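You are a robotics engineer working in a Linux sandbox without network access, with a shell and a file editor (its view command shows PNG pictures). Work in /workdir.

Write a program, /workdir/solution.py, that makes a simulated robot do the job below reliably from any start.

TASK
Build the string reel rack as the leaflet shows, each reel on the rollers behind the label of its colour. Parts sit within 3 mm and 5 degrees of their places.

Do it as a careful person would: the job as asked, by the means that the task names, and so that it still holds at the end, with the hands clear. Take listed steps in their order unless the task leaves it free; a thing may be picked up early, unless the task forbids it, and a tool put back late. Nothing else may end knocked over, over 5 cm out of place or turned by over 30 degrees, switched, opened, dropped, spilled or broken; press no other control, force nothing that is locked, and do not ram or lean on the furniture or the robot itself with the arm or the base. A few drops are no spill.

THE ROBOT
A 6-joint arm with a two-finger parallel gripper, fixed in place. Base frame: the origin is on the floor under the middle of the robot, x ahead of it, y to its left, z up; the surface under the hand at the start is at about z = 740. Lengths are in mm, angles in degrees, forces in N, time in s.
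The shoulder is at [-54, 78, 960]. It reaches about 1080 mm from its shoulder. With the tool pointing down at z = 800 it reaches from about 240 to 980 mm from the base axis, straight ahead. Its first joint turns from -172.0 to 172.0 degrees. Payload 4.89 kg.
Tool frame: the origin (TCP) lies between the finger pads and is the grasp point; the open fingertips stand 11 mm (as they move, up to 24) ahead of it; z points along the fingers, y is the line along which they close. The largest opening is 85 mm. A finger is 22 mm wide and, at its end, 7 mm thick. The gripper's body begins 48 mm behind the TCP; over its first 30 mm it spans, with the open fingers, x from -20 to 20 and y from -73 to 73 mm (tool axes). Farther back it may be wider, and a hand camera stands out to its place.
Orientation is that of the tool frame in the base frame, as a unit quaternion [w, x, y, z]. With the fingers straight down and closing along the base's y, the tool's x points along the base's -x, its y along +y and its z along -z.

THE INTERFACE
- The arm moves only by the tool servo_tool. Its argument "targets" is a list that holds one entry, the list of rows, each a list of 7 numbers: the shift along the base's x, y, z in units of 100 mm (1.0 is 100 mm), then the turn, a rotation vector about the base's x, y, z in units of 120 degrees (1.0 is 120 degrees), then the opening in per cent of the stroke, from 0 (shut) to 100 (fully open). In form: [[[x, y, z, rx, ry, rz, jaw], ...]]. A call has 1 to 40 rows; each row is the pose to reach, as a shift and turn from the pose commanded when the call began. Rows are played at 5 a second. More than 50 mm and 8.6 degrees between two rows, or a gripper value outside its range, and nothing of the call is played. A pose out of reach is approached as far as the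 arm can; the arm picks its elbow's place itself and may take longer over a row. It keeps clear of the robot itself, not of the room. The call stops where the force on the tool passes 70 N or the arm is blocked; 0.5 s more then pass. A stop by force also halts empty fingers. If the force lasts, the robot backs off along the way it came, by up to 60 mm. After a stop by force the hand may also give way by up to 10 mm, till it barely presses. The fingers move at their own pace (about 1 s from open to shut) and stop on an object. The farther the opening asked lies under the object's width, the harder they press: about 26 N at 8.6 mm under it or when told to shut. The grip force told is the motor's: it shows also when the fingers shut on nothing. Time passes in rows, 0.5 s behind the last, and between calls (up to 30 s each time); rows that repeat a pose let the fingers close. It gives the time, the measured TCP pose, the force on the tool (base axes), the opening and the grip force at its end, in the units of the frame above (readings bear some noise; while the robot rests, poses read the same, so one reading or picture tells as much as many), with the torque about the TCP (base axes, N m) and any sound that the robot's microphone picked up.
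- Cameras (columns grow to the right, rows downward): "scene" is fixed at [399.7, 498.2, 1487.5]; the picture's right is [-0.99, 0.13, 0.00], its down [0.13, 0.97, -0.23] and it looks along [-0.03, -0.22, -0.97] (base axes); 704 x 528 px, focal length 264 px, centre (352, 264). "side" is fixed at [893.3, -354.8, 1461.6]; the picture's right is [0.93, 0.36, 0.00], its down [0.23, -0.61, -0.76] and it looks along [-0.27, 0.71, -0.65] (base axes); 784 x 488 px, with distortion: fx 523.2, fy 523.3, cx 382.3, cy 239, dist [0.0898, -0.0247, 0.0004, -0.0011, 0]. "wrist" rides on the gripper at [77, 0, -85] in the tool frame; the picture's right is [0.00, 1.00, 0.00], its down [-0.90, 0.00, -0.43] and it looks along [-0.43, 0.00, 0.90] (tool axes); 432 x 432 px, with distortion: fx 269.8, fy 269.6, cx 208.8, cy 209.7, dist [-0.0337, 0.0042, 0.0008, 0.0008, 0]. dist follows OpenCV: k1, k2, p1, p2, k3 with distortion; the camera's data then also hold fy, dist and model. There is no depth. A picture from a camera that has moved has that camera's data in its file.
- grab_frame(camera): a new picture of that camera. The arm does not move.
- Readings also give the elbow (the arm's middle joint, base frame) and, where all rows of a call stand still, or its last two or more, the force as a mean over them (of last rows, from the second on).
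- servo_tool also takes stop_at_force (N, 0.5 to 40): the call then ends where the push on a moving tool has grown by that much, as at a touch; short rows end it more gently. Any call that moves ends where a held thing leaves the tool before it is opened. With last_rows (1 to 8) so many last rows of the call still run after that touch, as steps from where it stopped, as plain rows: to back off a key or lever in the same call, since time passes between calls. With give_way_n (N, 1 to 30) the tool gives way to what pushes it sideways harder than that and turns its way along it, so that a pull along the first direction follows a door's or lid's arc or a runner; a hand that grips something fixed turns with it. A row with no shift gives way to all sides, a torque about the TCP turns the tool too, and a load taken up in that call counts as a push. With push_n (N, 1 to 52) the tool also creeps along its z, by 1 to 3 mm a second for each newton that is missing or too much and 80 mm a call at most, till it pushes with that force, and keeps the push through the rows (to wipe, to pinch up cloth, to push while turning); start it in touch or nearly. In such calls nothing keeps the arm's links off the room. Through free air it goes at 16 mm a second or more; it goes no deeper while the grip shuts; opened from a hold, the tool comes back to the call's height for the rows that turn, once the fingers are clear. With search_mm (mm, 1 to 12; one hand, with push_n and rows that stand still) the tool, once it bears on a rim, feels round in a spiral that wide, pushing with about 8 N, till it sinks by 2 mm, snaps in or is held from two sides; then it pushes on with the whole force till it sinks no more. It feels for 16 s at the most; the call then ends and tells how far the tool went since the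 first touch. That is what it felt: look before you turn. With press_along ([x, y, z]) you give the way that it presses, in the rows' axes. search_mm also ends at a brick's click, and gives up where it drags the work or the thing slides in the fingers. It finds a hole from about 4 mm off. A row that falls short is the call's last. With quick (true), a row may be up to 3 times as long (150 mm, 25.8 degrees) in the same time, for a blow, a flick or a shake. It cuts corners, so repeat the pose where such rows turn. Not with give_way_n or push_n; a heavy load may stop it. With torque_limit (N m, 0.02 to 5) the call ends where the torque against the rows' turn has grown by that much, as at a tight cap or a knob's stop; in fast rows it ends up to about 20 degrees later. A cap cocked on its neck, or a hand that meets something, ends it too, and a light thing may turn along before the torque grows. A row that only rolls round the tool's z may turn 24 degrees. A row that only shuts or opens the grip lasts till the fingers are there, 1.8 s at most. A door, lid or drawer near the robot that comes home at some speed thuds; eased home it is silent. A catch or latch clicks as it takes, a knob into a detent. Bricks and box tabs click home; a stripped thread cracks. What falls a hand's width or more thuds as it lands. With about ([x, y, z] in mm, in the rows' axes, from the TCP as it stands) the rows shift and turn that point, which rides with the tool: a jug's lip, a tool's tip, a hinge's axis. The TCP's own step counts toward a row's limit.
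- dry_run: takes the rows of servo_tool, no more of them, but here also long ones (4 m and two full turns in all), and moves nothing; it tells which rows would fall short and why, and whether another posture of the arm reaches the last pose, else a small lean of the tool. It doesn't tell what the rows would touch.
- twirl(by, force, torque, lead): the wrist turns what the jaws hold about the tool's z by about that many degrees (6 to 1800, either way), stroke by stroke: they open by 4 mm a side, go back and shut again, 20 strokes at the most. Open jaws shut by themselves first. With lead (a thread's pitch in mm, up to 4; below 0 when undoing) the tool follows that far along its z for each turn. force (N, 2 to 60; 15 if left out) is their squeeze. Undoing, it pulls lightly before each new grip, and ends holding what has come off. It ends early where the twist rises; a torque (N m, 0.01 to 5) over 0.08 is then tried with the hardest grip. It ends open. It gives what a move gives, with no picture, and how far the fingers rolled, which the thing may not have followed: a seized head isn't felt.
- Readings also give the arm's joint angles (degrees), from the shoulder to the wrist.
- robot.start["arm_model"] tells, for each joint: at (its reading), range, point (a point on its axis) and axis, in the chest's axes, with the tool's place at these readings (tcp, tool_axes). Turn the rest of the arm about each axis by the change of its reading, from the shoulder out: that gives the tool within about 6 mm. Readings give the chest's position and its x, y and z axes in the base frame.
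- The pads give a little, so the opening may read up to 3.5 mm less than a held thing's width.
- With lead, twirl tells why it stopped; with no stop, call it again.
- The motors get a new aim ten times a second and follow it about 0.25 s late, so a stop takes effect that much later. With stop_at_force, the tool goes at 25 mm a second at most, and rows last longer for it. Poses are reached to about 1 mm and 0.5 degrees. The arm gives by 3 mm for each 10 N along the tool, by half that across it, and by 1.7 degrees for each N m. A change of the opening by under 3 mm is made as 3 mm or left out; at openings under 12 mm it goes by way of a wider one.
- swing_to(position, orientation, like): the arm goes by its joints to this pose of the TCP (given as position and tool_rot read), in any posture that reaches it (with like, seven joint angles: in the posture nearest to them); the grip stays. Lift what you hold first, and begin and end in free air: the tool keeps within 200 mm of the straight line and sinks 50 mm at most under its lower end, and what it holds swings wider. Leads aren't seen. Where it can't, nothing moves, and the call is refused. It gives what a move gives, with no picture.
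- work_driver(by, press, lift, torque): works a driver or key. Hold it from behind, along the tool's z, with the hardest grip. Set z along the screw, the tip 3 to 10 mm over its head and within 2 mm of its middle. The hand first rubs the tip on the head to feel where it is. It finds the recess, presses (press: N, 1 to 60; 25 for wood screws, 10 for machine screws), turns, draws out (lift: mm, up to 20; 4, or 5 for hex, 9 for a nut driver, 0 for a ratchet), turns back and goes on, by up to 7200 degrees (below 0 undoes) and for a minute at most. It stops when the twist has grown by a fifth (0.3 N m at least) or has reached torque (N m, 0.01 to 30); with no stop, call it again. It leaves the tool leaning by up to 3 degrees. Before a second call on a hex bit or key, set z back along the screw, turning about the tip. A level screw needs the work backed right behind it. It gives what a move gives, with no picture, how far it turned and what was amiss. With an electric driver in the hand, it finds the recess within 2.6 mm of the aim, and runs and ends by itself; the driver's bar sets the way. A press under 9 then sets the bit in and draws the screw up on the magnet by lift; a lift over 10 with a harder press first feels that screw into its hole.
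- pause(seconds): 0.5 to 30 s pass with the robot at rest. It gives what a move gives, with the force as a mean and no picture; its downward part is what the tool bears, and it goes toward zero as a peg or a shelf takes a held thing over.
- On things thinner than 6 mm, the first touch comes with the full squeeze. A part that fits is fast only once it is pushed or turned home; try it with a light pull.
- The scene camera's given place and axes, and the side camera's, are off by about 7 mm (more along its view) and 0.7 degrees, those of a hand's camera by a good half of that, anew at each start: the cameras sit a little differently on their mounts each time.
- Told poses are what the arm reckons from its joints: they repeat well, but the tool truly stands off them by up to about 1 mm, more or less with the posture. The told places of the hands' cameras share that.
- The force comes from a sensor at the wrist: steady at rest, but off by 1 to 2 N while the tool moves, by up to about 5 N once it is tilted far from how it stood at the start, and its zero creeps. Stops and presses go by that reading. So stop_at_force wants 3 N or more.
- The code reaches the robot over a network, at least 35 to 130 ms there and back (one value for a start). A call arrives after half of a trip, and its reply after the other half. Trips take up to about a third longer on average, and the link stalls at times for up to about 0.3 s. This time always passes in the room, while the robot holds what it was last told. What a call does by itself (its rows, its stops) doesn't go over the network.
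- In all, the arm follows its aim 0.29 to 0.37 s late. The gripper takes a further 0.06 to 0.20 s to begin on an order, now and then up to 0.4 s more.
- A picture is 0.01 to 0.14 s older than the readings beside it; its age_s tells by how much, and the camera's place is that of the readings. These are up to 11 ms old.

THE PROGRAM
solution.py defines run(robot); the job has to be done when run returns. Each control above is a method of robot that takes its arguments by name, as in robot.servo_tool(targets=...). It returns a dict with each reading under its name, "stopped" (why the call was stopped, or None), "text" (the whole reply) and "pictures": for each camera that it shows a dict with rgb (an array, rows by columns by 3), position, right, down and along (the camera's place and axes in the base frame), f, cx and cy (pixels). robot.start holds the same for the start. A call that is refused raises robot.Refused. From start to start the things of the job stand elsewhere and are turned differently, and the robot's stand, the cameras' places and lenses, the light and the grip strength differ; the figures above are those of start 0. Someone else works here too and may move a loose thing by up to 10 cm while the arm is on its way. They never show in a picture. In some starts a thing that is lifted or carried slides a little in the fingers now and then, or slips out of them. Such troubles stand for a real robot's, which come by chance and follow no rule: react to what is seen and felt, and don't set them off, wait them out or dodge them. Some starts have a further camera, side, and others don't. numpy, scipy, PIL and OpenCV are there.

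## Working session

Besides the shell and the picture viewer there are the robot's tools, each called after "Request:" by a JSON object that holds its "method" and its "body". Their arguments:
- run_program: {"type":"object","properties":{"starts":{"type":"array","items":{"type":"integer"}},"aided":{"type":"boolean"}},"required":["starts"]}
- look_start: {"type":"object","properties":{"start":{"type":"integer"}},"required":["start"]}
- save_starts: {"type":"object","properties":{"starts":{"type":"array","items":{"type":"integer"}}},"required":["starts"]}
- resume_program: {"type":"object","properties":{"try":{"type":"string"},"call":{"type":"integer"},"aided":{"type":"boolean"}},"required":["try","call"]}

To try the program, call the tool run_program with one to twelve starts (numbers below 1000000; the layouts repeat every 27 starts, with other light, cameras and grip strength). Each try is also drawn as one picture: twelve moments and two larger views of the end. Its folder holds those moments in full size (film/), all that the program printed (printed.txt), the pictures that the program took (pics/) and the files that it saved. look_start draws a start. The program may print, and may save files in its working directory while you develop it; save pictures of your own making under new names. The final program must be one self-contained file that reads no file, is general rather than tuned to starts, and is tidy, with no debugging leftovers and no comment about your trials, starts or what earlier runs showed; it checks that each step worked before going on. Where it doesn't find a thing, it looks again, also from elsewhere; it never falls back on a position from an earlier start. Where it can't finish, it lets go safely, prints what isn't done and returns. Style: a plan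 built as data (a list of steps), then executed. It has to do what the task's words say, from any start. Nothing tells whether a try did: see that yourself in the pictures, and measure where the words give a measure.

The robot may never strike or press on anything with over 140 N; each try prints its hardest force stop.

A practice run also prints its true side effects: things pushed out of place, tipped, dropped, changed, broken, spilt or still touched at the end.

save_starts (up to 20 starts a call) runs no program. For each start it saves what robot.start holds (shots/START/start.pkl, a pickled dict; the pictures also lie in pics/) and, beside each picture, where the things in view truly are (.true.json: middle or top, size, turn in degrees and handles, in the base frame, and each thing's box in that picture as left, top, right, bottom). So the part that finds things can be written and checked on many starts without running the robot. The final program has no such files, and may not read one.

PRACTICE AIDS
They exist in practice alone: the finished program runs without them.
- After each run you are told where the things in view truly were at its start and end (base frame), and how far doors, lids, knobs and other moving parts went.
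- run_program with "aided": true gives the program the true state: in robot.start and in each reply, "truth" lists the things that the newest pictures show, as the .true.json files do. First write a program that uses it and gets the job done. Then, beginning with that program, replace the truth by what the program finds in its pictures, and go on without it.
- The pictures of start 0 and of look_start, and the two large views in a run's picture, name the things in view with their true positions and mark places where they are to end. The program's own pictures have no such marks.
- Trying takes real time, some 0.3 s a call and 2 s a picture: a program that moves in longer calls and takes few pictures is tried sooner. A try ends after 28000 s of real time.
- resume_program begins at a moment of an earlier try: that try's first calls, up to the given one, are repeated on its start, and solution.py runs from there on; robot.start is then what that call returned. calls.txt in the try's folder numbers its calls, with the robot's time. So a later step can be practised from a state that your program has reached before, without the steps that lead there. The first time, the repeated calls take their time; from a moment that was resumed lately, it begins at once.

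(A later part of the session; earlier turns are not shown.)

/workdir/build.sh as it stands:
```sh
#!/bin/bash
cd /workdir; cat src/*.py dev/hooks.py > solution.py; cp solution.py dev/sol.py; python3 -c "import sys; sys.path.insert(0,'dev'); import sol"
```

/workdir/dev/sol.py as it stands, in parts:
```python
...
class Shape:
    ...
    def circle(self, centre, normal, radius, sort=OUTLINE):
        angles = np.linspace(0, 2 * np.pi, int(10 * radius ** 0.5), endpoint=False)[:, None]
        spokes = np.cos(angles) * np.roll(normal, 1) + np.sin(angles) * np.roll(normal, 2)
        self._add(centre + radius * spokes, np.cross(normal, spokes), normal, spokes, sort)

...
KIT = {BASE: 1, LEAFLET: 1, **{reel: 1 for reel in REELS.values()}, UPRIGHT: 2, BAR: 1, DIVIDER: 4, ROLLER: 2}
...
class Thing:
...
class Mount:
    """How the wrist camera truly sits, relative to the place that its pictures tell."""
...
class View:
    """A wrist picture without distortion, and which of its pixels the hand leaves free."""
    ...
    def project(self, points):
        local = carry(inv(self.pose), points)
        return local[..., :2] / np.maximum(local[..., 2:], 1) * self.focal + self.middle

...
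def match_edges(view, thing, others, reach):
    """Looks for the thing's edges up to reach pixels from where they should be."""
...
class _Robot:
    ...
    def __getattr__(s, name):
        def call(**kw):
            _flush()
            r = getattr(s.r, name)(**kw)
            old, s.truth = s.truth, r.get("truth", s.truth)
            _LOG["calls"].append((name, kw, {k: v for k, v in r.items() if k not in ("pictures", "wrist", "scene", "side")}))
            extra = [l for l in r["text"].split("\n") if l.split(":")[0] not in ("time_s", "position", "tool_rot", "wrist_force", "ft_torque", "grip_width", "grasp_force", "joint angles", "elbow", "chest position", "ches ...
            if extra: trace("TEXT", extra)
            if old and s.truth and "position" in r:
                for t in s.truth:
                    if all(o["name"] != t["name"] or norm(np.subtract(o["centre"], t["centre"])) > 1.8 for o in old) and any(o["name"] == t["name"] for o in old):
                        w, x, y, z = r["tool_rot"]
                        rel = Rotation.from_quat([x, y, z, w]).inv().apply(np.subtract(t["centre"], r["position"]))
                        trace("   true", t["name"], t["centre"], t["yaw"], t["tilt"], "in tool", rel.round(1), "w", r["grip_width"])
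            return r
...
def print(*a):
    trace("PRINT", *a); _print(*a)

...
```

```bash
cd /workdir && cat dev/mont.py dev/tab2.py dev/fake.py dev/lib0.py; python3 dev/tab2.py | head -30
```

```text
import sys,pickle,cv2,numpy as np
def mont(ims,cols,scale,out,tags=None):
    ims=[cv2.resize(np.ascontiguousarray(i),None,fx=scale,fy=scale,interpolation=cv2.INTER_CUBIC) for i in ims]
    h=max(i.shape[0] for i in ims);w=max(i.shape[1] for i in ims);rows=-(-len(ims)//cols)
    W=np.zeros((rows*h,cols*w,3),np.uint8)
    for k,i in enumerate(ims):
        if i.ndim==2:i=np.dstack([i]*3)
        if tags: cv2.putText(i,str(tags[k]),(5,18),0,0.6,(255,255,0),2)
        W[k//cols*h:k//cols*h+i.shape[0],k%cols*w:k%cols*w+i.shape[1]]=i
    cv2.imwrite(out,W[...,::-1])
if __name__=='__main__':
    L=pickle.load(open(sys.argv[1],'rb')); sel=sys.argv[4:]
    L=[l for l in L if not sel or l[0] in sel]
    mont([l[1]['pictures']['wrist']['rgb'] for l in L],int(sys.argv[2]),float(sys.argv[3]),'/workdir/dev/a.png',[l[0] for l in L])
import json,pickle,numpy as np
def truth(s):
    T={}
    for c in ['scene','side','wrist']:
        try: t=json.load(open(f'/workdir/shots/{s}/pics/000_{c}.true.json'))['things']
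        except: continue
        for x in t: T.setdefault((x['name'],tuple(x['centre'])),x)
    return [T[k] for k in sorted(T)]
if __name__=='__main__':
  for s in range(27):
    out=[]
    for x in truth(s):
        n={'black divider':'D','orange string reel':'O','purple string reel':'P','teal string reel':'T','rack parts board':'pb','reel board':'rb','reel rack base':'BASE','steel roller':'R','wooden top bar':'bar','yellow upright':'U'}.get(x['name'],x['name'])
        if n in('rb','T'):continue
        c=x['centre']
        out.append(f"{n}({c[0]:.0f},{c[1]:.0f}"+(f",{c[2]:.0f}" if n in('D','bar') else '')+(f";{x['yaw']:.0f}" if n not in 'UO' else '')+")")
    print(s,' '.join(out))
import pickle,sys,json,numpy as np
from sol import *
import sol
from tab2 import truth
class Fake:
    Refused=KeyError
    def __init__(s,n):
        s.start=pickle.load(open(f'/workdir/shots/{n}/start.pkl','rb')); s.start['truth']=truth(n)
if __name__=='__main__':
  for n in range(27):
    r=sol._Robot(Fake(n)); b=Builder(r); b.things=truth_things(r); b.base=[t for t in b.things if t.kind is BASE][0]
    if n==0: sol._print(b.arm.span,b.arm.side_offset,b.arm.wrist_offset,b.arm.tool_length,b.arm.posture(b.arm.pose))
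    out=[]
    for kind,seat in PLAN:
        try:
            part,grip,op=b.plan_grip([t for t in b.things if t.kind is kind and t.seat is None]); a=sol._OUT[-1].split()[2:]
            b.held,b.in_hand=part,inv(grip); t=b.plan_placing(seat); c=sol._OUT[-1].split()[2:]
            b.held=None; part.seat=seat; part.pose=b.base.pose@seat
            out.append(f"{kind.name[0]}:{a[0]}/{float(a[1]):.0f},{c[0]}/{float(c[1]):.0f}")
        except Setback as e: out.append(str(e))
    sol._print(n,*out)
import numpy as np, pickle, json
from scipy.spatial.transform import Rotation as Rot
R0=np.diag([-1.,1.,-1.])
def Rz(a): return Rot.from_euler('z',a,degrees=True).as_matrix()
def down(yaw,pitch=0): return Rz(yaw)@Rot.from_euler('y',-pitch,degrees=True).as_matrix()@R0
def q2R(q): return Rot.from_quat([q[1],q[2],q[3],q[0]]).as_matrix()
class Arm:
    def __init__(s,robot):
        s.r=robot; s.last=robot.start; s.p=np.array(robot.start['position'],float); s.R=q2R(robot.start['tool_rot']); s.jaw=100; s.n=0; s.log=[]
    def go(s,p=None,R=None,jaw=None,step=45,hold=0,**kw):
        p=s.p if p is None else np.array(p,float); R=s.R if R is None else R; jaw=s.jaw if jaw is None else jaw
        s.p=np.array(s.last['position']); s.R=q2R(s.last['tool_rot'])
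        d=p-s.p; rv=Rot.from_matrix(R@s.R.T).as_rotvec(degrees=True)
        n=int(max(1,np.ceil(np.linalg.norm(d)/step),np.ceil(np.linalg.norm(rv)/8)))
        rows=[[*(d*k/n/100),*(rv*k/n/120),jaw] for k in range(1,n+1)]
        rows+=[rows[-1]]*hold
        r=s.r.servo_tool(targets=[[[float(x) for x in row] for row in rows]],**kw)
        s.last=r; s.jaw=jaw
        if r['stopped']:
            print('STOP',r['stopped']); s.p=np.array(r['position']); s.R=q2R(r['tool_rot'])
        else: s.p=p; s.R=R
        return r
    def shot(s,tag=''):
        r=s.r.grab_frame(camera='wrist'); s.log.append((tag,{k:v for k,v in r.items()},{k:v for k,v in s.last.items() if k!='pictures'})); return r
    def look(s,target,dist,yaw,pitch,tag=''):
        R=down(yaw,pitch); al=R@np.array([-.43,0,.903]); cam=np.array(target)-al*dist; p=cam-R@np.array([77,0,-85])
        s.go(p,R); print(tag,np.round(p),s.last['position'],s.last['joint angles']); return s.shot(tag)
0 D(381,744,770;128) D(405,644,778;76) D(502,655,778;36) D(600,666,770;20) O(916,82) P(820,184;-135) pb(430,543;-45) BASE(667,343;-48) R(339,453;-135) R(378,491;-135) bar(419,532,763;-45) U(545,499) U(595,548)
1 D(245,806,770;-117) D(349,867,770;143) D(399,762,778;-154) D(453,624,778;128) O(846,153) P(750,255;-135) pb(359,614;-45) BASE(565,403;-48) R(269,523;-135) R(308,562;-135) bar(349,603,763;-45) U(474,569) U(524,619)
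2 D(258,592,770;-41) D(351,517,778;94) D(428,469,778;-70) D(474,584,770;-118) O(846,-59) P(750,43;-135) BASE(579,150;-154) R(269,311;-135) R(308,350;-135) bar(349,391,763;-45) U(474,357) U(524,407)
3 D(387,644,778;-141) D(406,775,770;171) D(470,510,778;-41) D(584,613,770;-140) O(881,47) P(785,149;-135) BASE(617,281;-97) R(281,426;-140) R(323,462;-140) bar(317,538,763;-54) U(490,453) U(544,498)
4 D(390,511,778;21) D(454,654,770;91) D(496,463,778;-45) D(549,574,770;44) O(881,-24) P(785,78;-135) pb(395,437;-45) BASE(629,222;123) R(304,347;-135) R(343,385;-135) bar(384,426,763;-45) U(510,392) U(559,442)
5 D(322,801,770;129) D(454,643,778;-44) D(468,754,770;-132) D(529,632,778;145) O(881,118) P(785,219;-135) pb(393,577;-44) BASE(653,374;122) R(304,485;-134) R(342,525;-134) bar(383,566,763;-44) U(509,534) U(558,584)
6 D(425,768,770;-21) D(467,564,778;28) D(517,594,778;-136) D(564,616,770;37) O(905,16) P(816,125;-139) pb(446,462;-46) BASE(678,235;31) R(355,373;-136) R(394,411;-136) bar(435,452,763;-46) U(561,417) U(611,466)
7 D(298,661,770;93) D(428,523,778;130) D(460,428,778;-45) D(465,487,778;125) O(846,-59) P(750,43;-135) pb(359,402;-45) BASE(601,164;59) reel rack leaflet(863,384;-48) R(269,311;-135) R(308,350;-135) bar(349,391,763;-45) U(474,357) U(524,407)
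8 D(373,744,770;5) D(392,664,778;-49) D(429,622,778;-49) D(454,533,778;-159) O(881,47) P(785,149;-135) pb(399,518;-49) BASE(612,297;-107) R(302,435;-139) R(343,471;-139) bar(387,509,763;-49) U(510,465) U(563,511)
9 D(366,817,770;-52) D(373,606,778;154) D(460,581,778;-46) D(473,706,770;-134) O(846,82) P(750,184;-135) pb(345,542;-46) BASE(600,341;112) R(252,454;-136) R(292,492;-136) bar(334,532,763;-46) U(459,495) U(510,543)
10 D(444,683,778;130) D(474,769,778;-64) D(540,614,778;-47) D(601,709,770;51) O(952,117) P(856,219;-135) BASE(674,328;145) R(345,503;-137) R(385,541;-137) bar(427,581,763;-47) U(552,543) U(603,591)
11 D(259,790,770;-26) D(346,684,778;-45) D(381,639,778;-53) D(468,731,770;-32) O(772,131) P(704,254;-149) BASE(515,350;35) R(233,488;-135) R(272,527;-135) bar(293,550,759;-45) U(439,534) U(488,583)
12 D(287,704,770;87) D(390,623,778;160) D(449,590,778;-49) D(560,628,770;31) O(881,47) P(785,149;-135) pb(395,508;-45) BASE(598,266;76) R(304,417;-135) R(343,456;-135) bar(384,497,763;-45) U(510,463) U(559,513)
13 D(389,746,778;138) D(445,643,778;-50) D(481,600,778;-50) D(526,737,770;-140) O(881,118) P(785,219;-135) pb(378,583;-50) BASE(619,377;-48) R(280,501;-140) R(322,536;-140) bar(376,568,763;125) U(489,529) U(542,574)
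14 D(410,761,770;-101) D(520,667,778;146) D(527,574,778;-45) D(546,518,778;-66) O(952,47) P(856,149;-135) pb(465,508;-45) BASE(679,262;-23) R(375,417;-135) R(414,456;-135) bar(455,497,763;-45) U(580,463) U(630,513)
15 D(482,764,770;142) D(486,624,778;59) D(554,663,778;39) D(654,681,770;-160) O(987,82) P(891,184;-135) pb(501,543;-45) BASE(730,339;122) R(410,453;-135) R(449,492;-135) bar(490,533,763;-45) U(616,499) U(665,548)
16 D(255,796,770;-137) D(370,891,770;136) D(452,733,778;102) D(481,652,778;-46) O(846,153) P(750,255;-135) pb(380,627;-46) BASE(575,361;-108) R(289,537;-136) R(328,576;-136) bar(369,616,763;-46) U(495,581) U(545,630)
17 D(315,615,752;-45) D(425,450,778;145) D(460,428,778;-45) D(520,532,770;-176) O(846,-59) P(750,42;-135) pb(359,402;-45) BASE(570,157;138) R(269,311;-135) R(308,350;-135) bar(349,391,763;-45) U(474,357) U(524,407)
18 D(459,710,770;95) D(464,550,778;86) D(566,463,778;-45) D(620,561,770;55) O(952,-24) P(856,78;-135) BASE(715,235;-43) R(375,347;-135) R(414,385;-135) bar(455,426,763;-45) U(581,392) U(630,442)
19 D(309,775,770;0) D(421,609,778;-45) D(447,748,770;179) D(499,599,778;-58) O(846,82) P(750,184;-135) pb(359,543;-45) BASE(529,279;-140) R(269,453;-135) R(308,491;-135) bar(349,532,763;-45) U(474,499) U(524,548)
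20 D(429,828,770;-36) D(432,690,778;-14) D(520,650,778;136) D(535,575,778;-40) O(916,82) P(820,184;-135) pb(436,540;-40) BASE(687,306;49) R(354,442;-130) R(389,484;-130) bar(427,529,763;-40) U(555,506) U(600,559)
21 D(339,746,770;-99) D(484,651,778;133) D(528,593,778;112) D(576,686,770;36) O(916,82) P(820,184;-135) pb(430,543;-45) BASE(640,331;-105) R(339,453;-135) R(378,491;-135) bar(419,532,763;-45) U(545,499) U(595,548)
22 D(363,529,778;37) D(391,717,770;-25) D(435,598,778;108) D(492,466,778;-29) O(881,-24) P(785,78;-135) pb(400,435;-41) BASE(610,214;58) R(315,340;-131) R(351,381;-131) bar(390,424,763;-41) U(517,398) U(564,451)
23 D(176,734,770;-28) D(351,687,778;128) D(352,617,778;-43) D(392,579,778;-43) O(775,82) P(679,184;-135) pb(292,549;-43) BASE(499,326;-42) R(204,456;-133) R(242,496;-133) bar(282,538,763;-43) U(409,508) U(457,559)
24 D(318,730,770;-159) D(350,539,778;-45) D(411,637,770;-117) D(435,491,778;-1) O(810,-24) P(714,78;-135) pb(329,433;-45) BASE(512,157;-35) R(239,342;-135) R(277,381;-135) bar(318,422,763;-45) U(444,389) U(494,439)
25 D(351,679,770;-164) D(412,617,778;-45) D(496,549,778;50) D(574,623,770;83) O(916,11) P(820,113;-135) BASE(619,242;-123) R(339,382;-135) R(378,421;-135) bar(419,462,763;-45) U(545,428) U(595,477)
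26 D(392,772,770;0) D(461,650,778;-44) D(498,578,778;-71) D(531,718,770;46) O(883,104) P(802,218;-143) pb(440,544;-44) BASE(669,332;52) R(350,453;-134) R(389,492;-134) bar(430,533,763;-44) U(556,501) U(605,551)
```

```bash
cd /workdir && cat > /tmp/a.py <<'E'
import pickle,numpy as np
np.set_printoptions(suppress=True,precision=2,linewidth=200)
L=pickle.load(open('runs/008_start0/log.pkl','rb'))
for i,(n,kw,r) in enumerate(L['calls'],1):
    if n=='servo_tool' and i>=30:
        print(i,len(kw['targets'][0]),{k:v for k,v in kw.items() if k!='targets'},r['time_s'],r['position'],r['tool_rot'],r['wrist_force'],r['ft_torque'],bool(r['stopped']))
E
python3 /tmp/a.py | cut -c1-220; cut -c1-230 runs/008_start0/trace.txt | grep -v choice | tail -n +150 | grep -v "mean force" | head -70
```

```text
30 22 {} 55.0 [620.9, 409.9, 862.3] [-0.002, -0.362, 0.932, 0.0] [0.4, -0.2, -0.7] [0.02, 0.05, 0.01] False
32 1 {} 56.1 [621.1, 410.2, 838.3] [-0.001, -0.362, 0.932, 0.001] [-0.2, -0.4, -0.6] [0.06, -0.01, 0.0] False
33 4 {} 57.6 [620.8, 410.7, 820.9] [-0.002, -0.362, 0.932, 0.0] [0.0, -0.1, -0.7] [0.02, 0.01, 0.01] False
34 7 {'stop_at_force': 4} 59.0 [621.3, 411.0, 816.3] [-0.001, -0.362, 0.932, 0.001] [1.2, 0.7, -0.3] [0.04, 0.01, 0.0] True
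35 2 {'push_n': 8, 'search_mm': 3, 'press_along': [0, 0, -1]} 61.7 [621.4, 411.5, 805.5] [-0.001, -0.36, 0.933, 0.001] [-0.3, -0.3, 1.3] [0.03, 0.01, 0.01] True
36 1 {'stop_at_force': 4} 62.6 [621.5, 411.5, 805.5] [-0.001, -0.36, 0.933, 0.001] [-0.4, -0.1, 2.5] [-0.01, -0.01, 0.02] False
37 2 {} 63.9 [621.6, 411.7, 803.4] [-0.001, -0.36, 0.933, 0.001] [-0.3, 0.1, 0.3] [-0.01, -0.05, 0.0] False
38 4 {} 65.4 [621.1, 411.4, 863.5] [-0.001, -0.36, 0.933, 0.002] [0.3, -0.1, -0.4] [0.0, 0.07, 0.0] False
39 8 {} 67.7 [696.3, 361.3, 982.5] [-0.085, -0.237, 0.968, -0.018] [-0.5, 0.4, -0.3] [-0.07, -0.05, 0.01] False
41 15 {} 71.7 [405.0, 644.0, 869.4] [0.0, 0.122, 0.993, 0.002] [0.1, 0.2, 0.6] [-0.03, 0.01, 0.01] False
43 1 {} 72.7 [407.0, 644.0, 848.5] [0.0, 0.122, 0.993, 0.002] [0.2, -0.1, 0.4] [0.01, 0.04, 0.02] False
44 10 {'stop_at_force': 5} 75.4 [407.6, 644.1, 803.5] [0.0, 0.122, 0.993, 0.002] [0.2, 0.0, 0.2] [-0.02, 0.03, 0.0] False
45 2 {} 76.9 [407.6, 644.2, 803.4] [0.0, 0.122, 0.993, 0.002] [0.1, -0.2, 0.8] [0.05, -0.01, 0.0] False
46 6 {} 78.8 [407.6, 644.3, 873.4] [0.0, 0.122, 0.993, 0.002] [0.1, 0.0, -1.6] [0.0, 0.02, -0.02] False
47 20 {} 83.6 [657.8, 370.0, 887.0] [-0.001, -0.362, 0.932, 0.004] [-0.2, 0.4, -0.3] [-0.06, -0.02, 0.02] False
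49 2 {} 84.8 [658.6, 371.2, 838.4] [0.0, -0.361, 0.933, 0.003] [-0.3, 0.3, -0.6] [-0.05, -0.03, 0.0] False
50 4 {} 86.3 [658.5, 370.7, 820.8] [0.0, -0.362, 0.932, 0.003] [0.4, 0.0, -0.7] [-0.01, 0.05, 0.01] False
51 4 {} 87.8 [657.9, 370.7, 820.5] [-0.001, -0.362, 0.932, 0.004] [-0.3, -0.3, -0.9] [0.03, -0.03, 0.0] False
52 7 {'stop_at_force': 4} 89.3 [658.4, 371.3, 816.0] [0.001, -0.362, 0.932, 0.005] [1.0, 1.2, -1.6] [0.11, -0.02, -0.03] True
53 2 {'push_n': 8, 'search_mm': 3, 'press_along': [0, 0, -1]} 107.2 [659.0, 369.5, 805.3] [0.004, -0.371, 0.928, -0.008] [4.3, -7.7, 8.4] [-0.29, -0.09, -0.35] False
54 1 {'stop_at_force': 4} 108.0 [659.0, 369.7, 805.3] [0.004, -0.371, 0.928, -0.008] [3.5, -8.4, 10.1] [-0.28, -0.16, -0.38] False
55 2 {} 110.2 [659.2, 369.6, 805.4] [0.004, -0.371, 0.929, -0.008] [0.6, -0.1, 0.2] [0.0, 0.12, 0.01] False
56 4 {} 111.7 [656.6, 372.8, 860.1] [-0.001, -0.379, 0.926, 0.0] [0.3, -0.4, -0.5] [0.06, 0.05, -0.01] False
57 8 {} 114.0 [693.1, 364.8, 978.7] [-0.089, -0.244, 0.966, -0.014] [-0.2, 0.4, 0.1] [-0.05, -0.02, 0.01] False
59 17 {} 118.5 [597.5, 669.1, 858.1] [0.01, 0.824, -0.566, -0.005] [-0.1, 0.2, -0.1] [-0.03, 0.0, 0.01] False
61 1 {} 119.7 [598.1, 671.1, 837.0] [0.01, 0.821, -0.571, -0.005] [0.2, -0.3, -0.3] [0.04, 0.04, 0.01] False
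62 9 {'stop_at_force': 5} 122.2 [598.0, 670.7, 792.1] [0.01, 0.821, -0.571, -0.005] [-0.2, -0.4, 0.3] [0.04, -0.03, 0.0] False
63 2 {} 123.9 [597.9, 670.7, 791.9] [0.008, 0.821, -0.571, -0.001] [0.1, 0.1, 0.3] [-0.04, 0.02, 0.0] False
64 6 {} 125.6 [597.6, 670.6, 861.7] [0.008, 0.821, -0.571, -0.005] [-0.2, -0.2, -0.4] [0.04, 0.0, -0.02] True
65 2 {} 127.3 [597.7, 670.6, 861.8] [0.008, 0.821, -0.571, -0.005] [0.2, 0.0, -0.7] [0.01, 0.04, -0.02] False
66 4 {} 128.9 [596.8, 672.9, 861.5] [0.0, 0.834, -0.551, 0.0] [-0.1, -0.3, -0.3] [0.05, 0.0, -0.01] False
68 1 {} 130.0 [597.1, 674.1, 840.7] [0.0, 0.834, -0.551, 0.0] [0.3, -0.1, 0.6] [0.01, 0.05, 0.0] False
69 9 {'stop_at_force': 5} 132.5 [596.7, 673.9, 796.0] [0.0, 0.834, -0.551, 0.0] [-0.3, -0.2, 0.2] [0.02, -0.02, -0.01] False
70 2 {} 134.0 [596.8, 673.9, 796.1] [0.0, 0.834, -0.551, 0.0] [0.5, -0.6, 0.1] [0.08, 0.06, -0.01] False
71 6 {} 135.9 [596.7, 673.7, 865.4] [0.0, 0.834, -0.551, 0.0] [0.4, -0.3, -1.4] [0.03, 0.05, 0.0] False
72 20 {} 140.7 [694.7, 327.7, 886.9] [-0.001, -0.365, 0.931, -0.001] [0.4, -0.4, -0.6] [0.06, 0.06, 0.0] False
74 2 {} 141.9 [694.9, 327.1, 838.7] [-0.001, -0.365, 0.931, -0.001] [0.1, 0.1, -0.5] [-0.03, 0.03, 0.0] False
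75 4 {} 143.4 [695.2, 327.3, 821.5] [0.0, -0.366, 0.931, -0.001] [0.3, -0.1, -1.1] [0.02, 0.06, 0.01] False
76 4 {} 144.9 [695.2, 327.1, 821.6] [-0.001, -0.365, 0.931, -0.001] [-0.2, -0.5, -0.8] [0.06, -0.02, 0.0] False
77 7 {'stop_at_force': 4} 146.7 [695.1, 327.8, 811.9] [0.002, -0.365, 0.931, 0.0] [0.4, 0.0, -1.3] [0.09, -0.01, 0.01] True
78 2 {'push_n': 8, 'search_mm': 3, 'press_along': [0, 0, -1]} 152.7 [695.5, 327.9, 806.1] [0.0, -0.362, 0.932, -0.003] [0.3, 0.2, -0.3] [0.03, 0.01, 0.02] True
79 1 {'stop_at_force': 4} 153.8 [695.7, 327.8, 806.1] [0.001, -0.362, 0.932, -0.004] [0.1, -0.2, 0.3] [0.09, -0.02, 0.01] True
80 2 {} 155.1 [695.7, 327.8, 806.1] [0.001, -0.362, 0.932, -0.004] [0.0, -0.1, 0.0] [0.01, 0.01, 0.0] False
81 4 {} 156.6 [695.2, 328.0, 865.5] [0.001, -0.362, 0.932, -0.004] [0.5, 0.0, -0.2] [0.01, 0.09, 0.0] False
82 8 {} 158.9 [697.1, 358.3, 983.0] [-0.085, -0.236, 0.968, -0.02] [0.0, 0.0, -0.3] [-0.01, 0.0, -0.01] False
84 18 {} 163.4 [502.1, 655.7, 869.0] [0.0, 0.89, -0.455, 0.003] [0.6, -0.4, 0.3] [0.06, 0.09, 0.01] False
86 1 {} 164.4 [501.8, 656.4, 848.5] [0.001, 0.892, -0.452, 0.003] [0.3, 0.0, 0.4] [0.0, 0.05, 0.0] False
87 9 {'stop_at_force': 5} 166.9 [502.2, 656.2, 803.5] [0.001, 0.892, -0.452, 0.003] [-0.2, -0.5, 0.2] [0.06, -0.03, 0.02] False
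88 2 {} 168.6 [502.2, 656.2, 803.5] [0.0, 0.892, -0.452, 0.003] [0.1, -0.6, 0.4] [0.08, 0.01, 0.01] False
89 6 {} 170.5 [501.6, 656.1, 873.4] [0.001, 0.892, -0.452, 0.003] [-0.3, -0.1, -0.8] [0.0, -0.03, -0.01] False
90 22 {} 175.7 [731.1, 287.6, 886.3] [-0.002, -0.366, 0.931, -0.001] [0.6, -0.4, -0.8] [0.04, 0.11, 0.01] False
92 2 {} 177.0 [731.2, 287.6, 840.1] [-0.005, -0.366, 0.931, -0.005] [0.3, 0.0, -0.7] [-0.02, 0.08, 0.01] False
93 4 {} 178.5 [731.9, 287.6, 823.1] [-0.006, -0.366, 0.931, -0.004] [0.4, -0.4, -0.9] [0.06, 0.08, 0.01] False
94 7 {'stop_at_force': 4} 180.5 [732.4, 288.3, 812.0] [-0.005, -0.366, 0.931, -0.004] [0.0, -0.4, 0.3] [0.05, -0.01, 0.01] True
95 2 {'push_n': 8, 'search_mm': 3, 'press_along': [0, 0, -1]} 185.8 [732.4, 288.8, 812.1] [-0.006, -0.363, 0.932, -0.004] [0.6, -0.6, 0.0] [0.1, -0.07, 0.04] True
96 3 {'stop_at_force': 4} 186.9 [732.5, 288.8, 812.0] [-0.006, -0.363, 0.932, -0.004] [0.5, -0.4, 0.4] [0.09, 0.01, 0.02] True
97 2 {} 188.2 [732.5, 288.8, 812.1] [-0.006, -0.363, 0.932, -0.004] [0.2, -0.4, 0.3] [0.05, 0.03, 0.01] False
98 4 {} 189.7 [732.1, 288.7, 871.9] [-0.006, -0.363, 0.932, -0.004] [-0.2, -0.3, -0.1] [0.04, -0.01, 0.0] False
99 8 {} 192.0 [697.7, 357.5, 982.6] [-0.088, -0.235, 0.968, -0.022] [-0.4, -0.1, -0.1] [0.02, -0.05, 0.0] False
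101 16 {} 196.1 [336.4, 455.2, 840.2] [-0.003, 0.382, 0.924, 0.0] [0.3, -0.3, -0.1] [0.03, 0.07, 0.02] False
103 1 {} 197.1 [338.5, 455.4, 819.7] [-0.003, 0.382, 0.924, 0.0] [0.4, -0.3, -0.1] [0.04, 0.06, 0.02] False
104 9 {'stop_at_force': 5} 199.6 [337.9, 455.4, 775.7] [-0.003, 0.382, 0.924, 0.0] [-0.3, -0.3, 0.1] [0.04, -0.04, 0.01] False
105 2 {} 201.1 [337.6, 455.2, 775.7] [-0.003, 0.383, 0.924, 0.0] [-1.5, -1.1, 0.5] [-0.02, -0.03, 0.0] False
106 4 {} 202.6 [337.8, 455.1, 815.4] [-0.003, 0.382, 0.924, 0.0] [0.0, -0.6, -1.9] [0.08, 0.02, -0.01] False
107 13 {} 205.9 [648.8, 324.5, 857.8] [-0.002, 0.4, 0.917, 0.0] [0.0, 0.0, -1.3] [0.01, 0.02, 0.02] False
109 1 {} 207.0 [647.8, 325.8, 857.6] [-0.002, 0.404, 0.915, 0.0] [0.1, -0.5, -1.9] [0.05, 0.04, 0.0] False
110 4 {} 208.5 [647.9, 325.2, 839.9] [-0.005, 0.403, 0.915, 0.004] [-0.2, -0.1, -1.0] [0.0, 0.0, 0.01] False
111 10 {'stop_at_force': 4} 211.4 [648.4, 325.6, 817.9] [-0.003, 0.403, 0.915, 0.0] [0.2, 0.1, 0.0] [-0.08, 0.01, 0.02] True
112 2 {} 212.9 [648.4, 325.5, 817.9] [-0.004, 0.403, 0.915, 0.004] [-0.2, 0.0, 0.2] [-0.02, -0.03, 0.03] False
113 4 {} 214.4 [647.5, 325.7, 877.9] [-0.004, 0.403, 0.915, 0.004] [-0.4, -0.8, -0.1] [0.1, -0.02, 0.0] False
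114 15 {} 218.1 [696.5, 357.6, 983.2] [-0.085, -0.234, 0.968, -0.02] [-0.5, -0.2, -0.7] [0.01, -0.06, 0.0] False
116 16 {} 222.3 [375.4, 492.8, 839.7] [-0.001, 0.381, 0.925, 0.0] [0.2, 0.1, 0.3] [-0.01, 0.04, 0.01] False
118 1 {} 223.3 [376.7, 494.1, 820.5] [-0.001, 0.381, 0.925, 0.0] [0.1, -0.6, -0.3] [0.09, 0.02, 0.03] False
119 10 {'stop_at_force': 5} 226.0 [376.8, 493.9, 775.9] [-0.001, 0.381, 0.925, 0.0] [0.1, -0.2, -0.1] [0.03, 0.03, 0.01] False
120 2 {} 227.7 [376.8, 493.8, 776.0] [-0.001, 0.381, 0.925, 0.0] [-0.1, 0.1, 0.0] [-0.12, -0.05, -0.02] False
121 4 {} 229.2 [376.3, 493.4, 815.5] [-0.002, 0.381, 0.925, 0.001] [0.2, -0.1, -1.6] [0.01, 0.05, -0.01] False
122 19 {} 233.8 [699.5, 372.8, 857.5] [-0.001, 0.4, 0.916, 0.0] [-0.2, -0.3, -1.5] [0.04, 0.0, 0.02] False
124 1 {} 234.9 [699.4, 373.5, 859.6] [0.005, 0.4, 0.917, -0.003] [0.1, -0.5, -1.5] [0.06, 0.02, 0.0] False
125 4 {} 236.4 [699.4, 373.4, 842.2] [0.006, 0.4, 0.916, -0.002] [0.3, 0.0, -1.1] [0.01, 0.05, 0.02] False
126 11 {'stop_at_force': 4} 239.4 [699.1, 373.8, 820.4] [0.005, 0.4, 0.916, -0.002] [0.4, -0.2, -0.2] [0.05, 0.1, 0.02] True
127 2 {} 240.7 [699.1, 373.8, 820.4] [0.005, 0.4, 0.916, -0.002] [0.4, -0.2, 0.3] [0.03, 0.08, 0.01] False
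128 4 {} 242.2 [698.9, 373.6, 880.3] [0.005, 0.4, 0.916, -0.002] [-0.1, 0.4, 0.0] [-0.06, 0.01, -0.01] False
129 15 {} 245.9 [697.7, 357.0, 983.0] [-0.085, -0.231, 0.969, -0.02] [-0.1, 0.6, -0.5] [-0.09, 0.03, 0.02] False
131 11 {} 249.0 [867.3, 131.4, 927.6] [0.0, -0.382, 0.924, 0.001] [0.4, -0.2, 0.3] [0.03, 0.07, 0.0] False
[96] inserted2 stopped in row 3: the force on the tool changed by as much as was asked; the commanded pose now lies on the row's line, as far along as the tool got [0.67 1.33 3.11] [ 0.5 -0.4  0.4]
[100] view 21
[100] fit rack 0.94 630 [ 0.13 -0.43  0.17] [-0.01 -0.01 -0.02]
[100] == step roller [  0. -35.  38.]
[102] view 22
[102] fit part 0.86 159 [1.37 0.04 0.54] [-0.06 -0.06  0.18]
[105] gripped 11.9 [-1.5 -1.1  0.5]
[106]    true steel roller [340.0, 453.0, 798.0] -135.0 90 in tool [-3.1  0.1 17.4] w 11.9
[106] lifted 11.9 [ 0.  -0.6 -1.9]
[107]    true steel roller [651.0, 322.0, 840.0] -137.0 90 in tool [-3.4 -0.1 17.8] w 11.9
[108] view 23
[108] fit held 0.77 121 [-0.46  0.72 -0.21] [-0.03 -0.41 -0.17]
[108] fit rack 0.89 289 [-0.46  0.21  0.37] [-0.   -0.   -0.15]
[110]    true steel roller [649.0, 323.0, 822.0] -137.0 89 in tool [-2.6 -0.7 17.9] w 11.9
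[110] settle [[0.04, -0.05], [-0.2, -0.27]]
[111] TEXT ["stopped in row 10: the force on the tool changed by as much as was asked; the commanded pose now lies on the row's line, as far along as the tool got"]
[111]    true steel roller [650.0, 323.0, 800.0] -137.0 90 in tool [-3.1 -0.5 17.9] w 11.9
[111] inserted roller stopped in row 10: the force on the tool changed by as much as was asked; the commanded pose now lies on the row's line, as far along as the tool got height 0.4 [0.2 0.1 0. ]
[115] view 24
[115] fit rack 0.89 648 [ 0.31 -0.31 -0.1 ] [-0.01 -0.01  0.09]
[115] == step roller [ 0. 35. 38.]
[117] view 25
[117] fit part 0.89 159 [1.18 0.86 0.68] [-0.06 -0.06  0.13]
[120] gripped 11.9 [-0.1  0.1  0. ]
[121]    true steel roller [378.0, 491.0, 797.0] -135.0 90 in tool [-3.  -0.5 18.5] w 11.9
[121] lifted 11.9 [ 0.2 -0.1 -1.6]
[122]    true steel roller [701.0, 370.0, 837.0] -137.0 89 in tool [-3.1 -0.8 20.5] w 11.9
[123] view 26
[123] fit held 0.81 121 [-0.93  0.41  2.22] [-0.02  0.67 -0.2 ]
[123] fit rack 0.81 290 [ 0.26  0.54 -0.12] [-0.   -0.01 -0.09]
[124]    true steel roller [701.0, 371.0, 839.0] -137.0 90 in tool [-2.7 -0.5 20.6] w 11.9
[125]    true steel roller [701.0, 371.0, 822.0] -137.0 90 in tool [-2.6 -0.5 20.2] w 11.9
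[125] settle [[-0.57, -0.3], [0.05, 0.28]]
[126] TEXT ["stopped in row 11: the force on the tool changed by as much as was asked; the commanded pose now lies on the row's line, as far along as the tool got"]
[126]    true steel roller [701.0, 371.0, 800.0] -137.0 90 in tool [-3.1 -0.5 20.4] w 11.9
[126] inserted roller stopped in row 11: the force on the tool changed by as much as was asked; the commanded pose now lies on the row's line, as far along as the tool got height 0.7 [ 0.4 -0.2 -0.2]
[130] view 27
[130] fit rack 0.87 669 [-0.25 -0.41 -0.02] [-0.01 -0.01  0.14]
[130] == step teal reel [-54.     0.    93.96]
[132] view 28
[132] Traceback (most recent call last):
  File "solution.py", line 998, in run
    _run(r)
    ~~~~^^^
  File "solution.py", line 915, in run
    builder.pick(kind)
    ~~~~~~~~~~~~^^^^^^
  File "solution.py", line 819, in pick
    if resync(self, part):
       ~~~~~~^^^^^^^^^^^^
  File "solution.py", line 962, in resync
    same = [t for t in truth_things(b.robot) if t.kind is thing.kind]
                       ~~~~~~~~~~~~^^^^^^^^^
  File "solution.py", line 959, in truth_things
    return [x for x in map(truth_thing, robot.truth) if x]
                       ~~~^^^^^^^^^^^^^^^^^^^^^^^^^^
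  File "solution.py", line 948, in truth_thing
    n, c, yaw = t["name"], np.array(t["centre"]), t["yaw"]
                                                  ~^^^^^^^
KeyError: 'yaw'
```

```bash
cd /workdir && cat > dev/rp.py <<'E'
import sys,pickle,cv2,numpy as np
sys.path.insert(0,'/workdir/dev')
import sol
from sol import *
print=sol._print
from mont import mont
KINDS={k.name:k for k in KIT}
def load(run):
    import glob
    L=pickle.load(open(glob.glob(f'/workdir/runs/{run}*/log.pkl')[0],'rb'))
    m=Mount(); m.error=L.get('mount',np.eye(4)).copy(); L['m']=m
    return L
def view(L,i):
    v=L['views'][i]; p=dict(v['picture']); p['rgb']=cv2.imdecode(v['png'],1)
    return View(p,v['tool'],v['opening'],L['m'])
def things(L,i,key='after'):
    v=L['views'][i]; out=[]
    for n,p,s,h in v.get(key,v['before']):
        t=Thing(KINDS[n],p.copy()); t.seated=s; t.held=h; out.append(t)
    return out
def true_things(L,i):
    return [x for x in map(sol.truth_thing,L['views'][i]['truth']) if x]
def overlay(v,ts,scale=3,box=None,gain=1.0):
    im=cv2.resize((255*(v.rgb/255)**(1/gain)).astype(np.uint8),None,fx=scale,fy=scale,interpolation=cv2.INTER_CUBIC)
    for t in ts:
        m=match_edges(v,t,[o for o in ts if o is not t],2.5)
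        if not len(m.points): continue
        for p,q,f in zip(v.project(m.points),m.pixels,m.found):
            P=tuple(int(x) for x in np.round(((p+.5)*scale-.5)*16)); Q=tuple(int(x) for x in np.round(((q+.5)*scale-.5)*16))
            cv2.circle(im,P,16,(255,0,0) if f else (255,0,255),-1,cv2.LINE_AA,4)
            if f: cv2.circle(im,Q,12,(0,255,0),-1,cv2.LINE_AA,4)
    if box: im=im[int(box[1]*scale):int(box[3]*scale),int(box[0]*scale):int(box[2]*scale)]
    return im
def save(im,name='a'): cv2.imwrite(f'/workdir/dev/{name}.png',im[...,::-1])
E
sed -i 's/t\["name"\], np.array(t\["centre"\]), t\["yaw"\]/t["name"], np.array(t["centre"]), t.get("yaw", 0)/; s/t\["centre"\], t\["yaw"\], t\["tilt"\], "in tool"/t["centre"], t.get("yaw"), t.get("tilt"), "in tool"/' dev/hooks.py && ./build.sh && cat > /tmp/a.py <<'E'
from rp import *
L=load('008')
v=view(L,10); ts=things(L,10)
save(overlay(v,ts,4,(90,110,330,420),1.5))
E
PYTHONPATH=dev python3 /tmp/a.py
```

```text
Traceback (most recent call last):
  File "/tmp/a.py", line 1, in <module>
    from rp import *
  File "/workdir/dev/rp.py", line 1, in <module>
    import sys,pickle,cv2,numpy as np
ModuleNotFoundError: No module named 'cv2'
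```

View /workdir/dev/a.png

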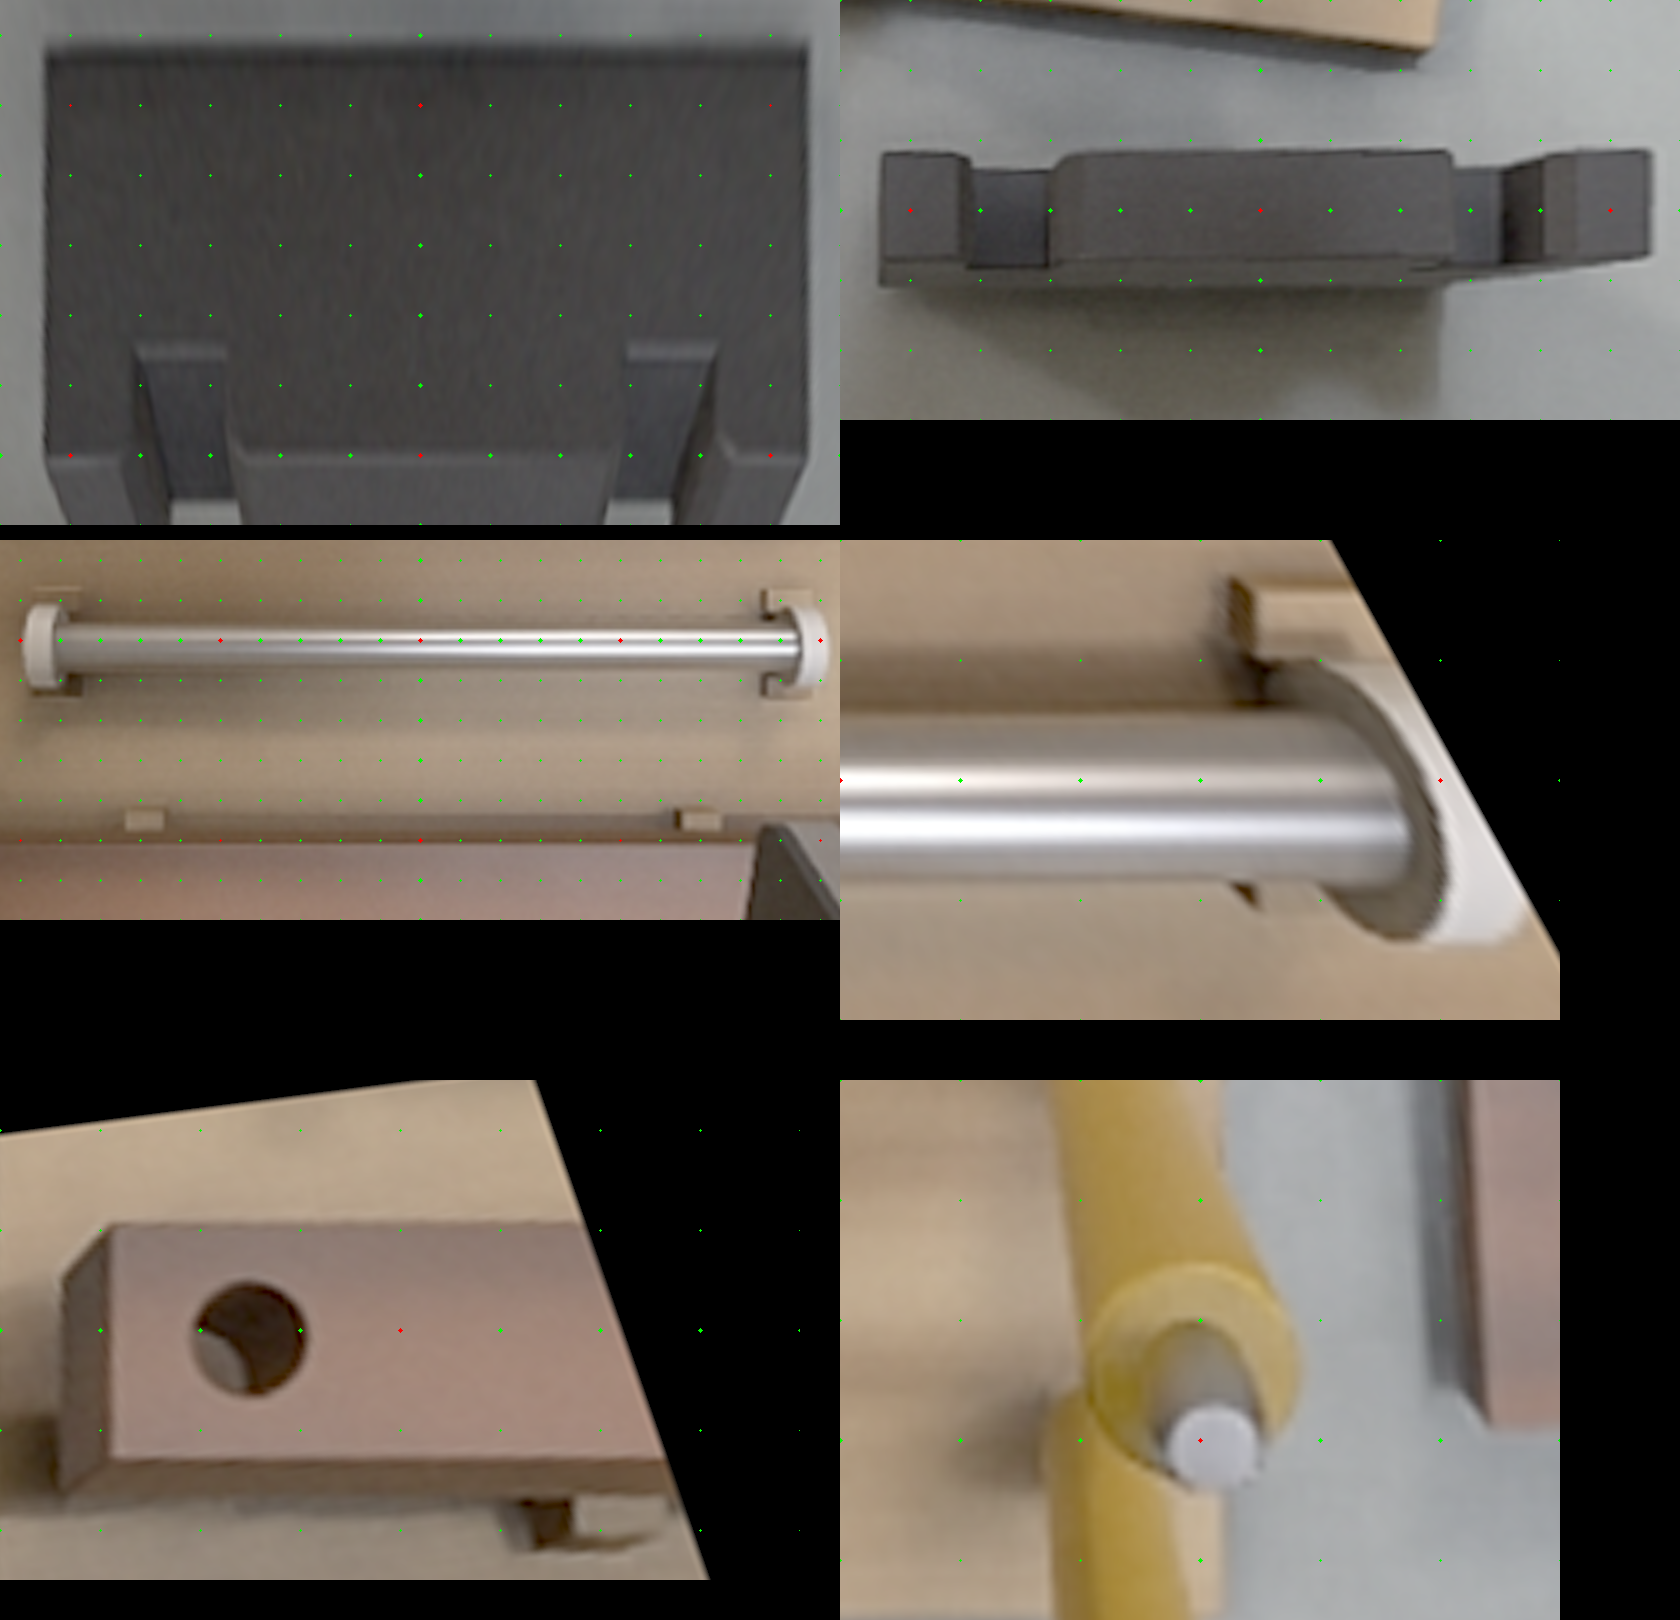

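```bash
cd /workdir/dev && cp /tmp/a.py t.py && python3 t.py
```

```text
(no output)
```

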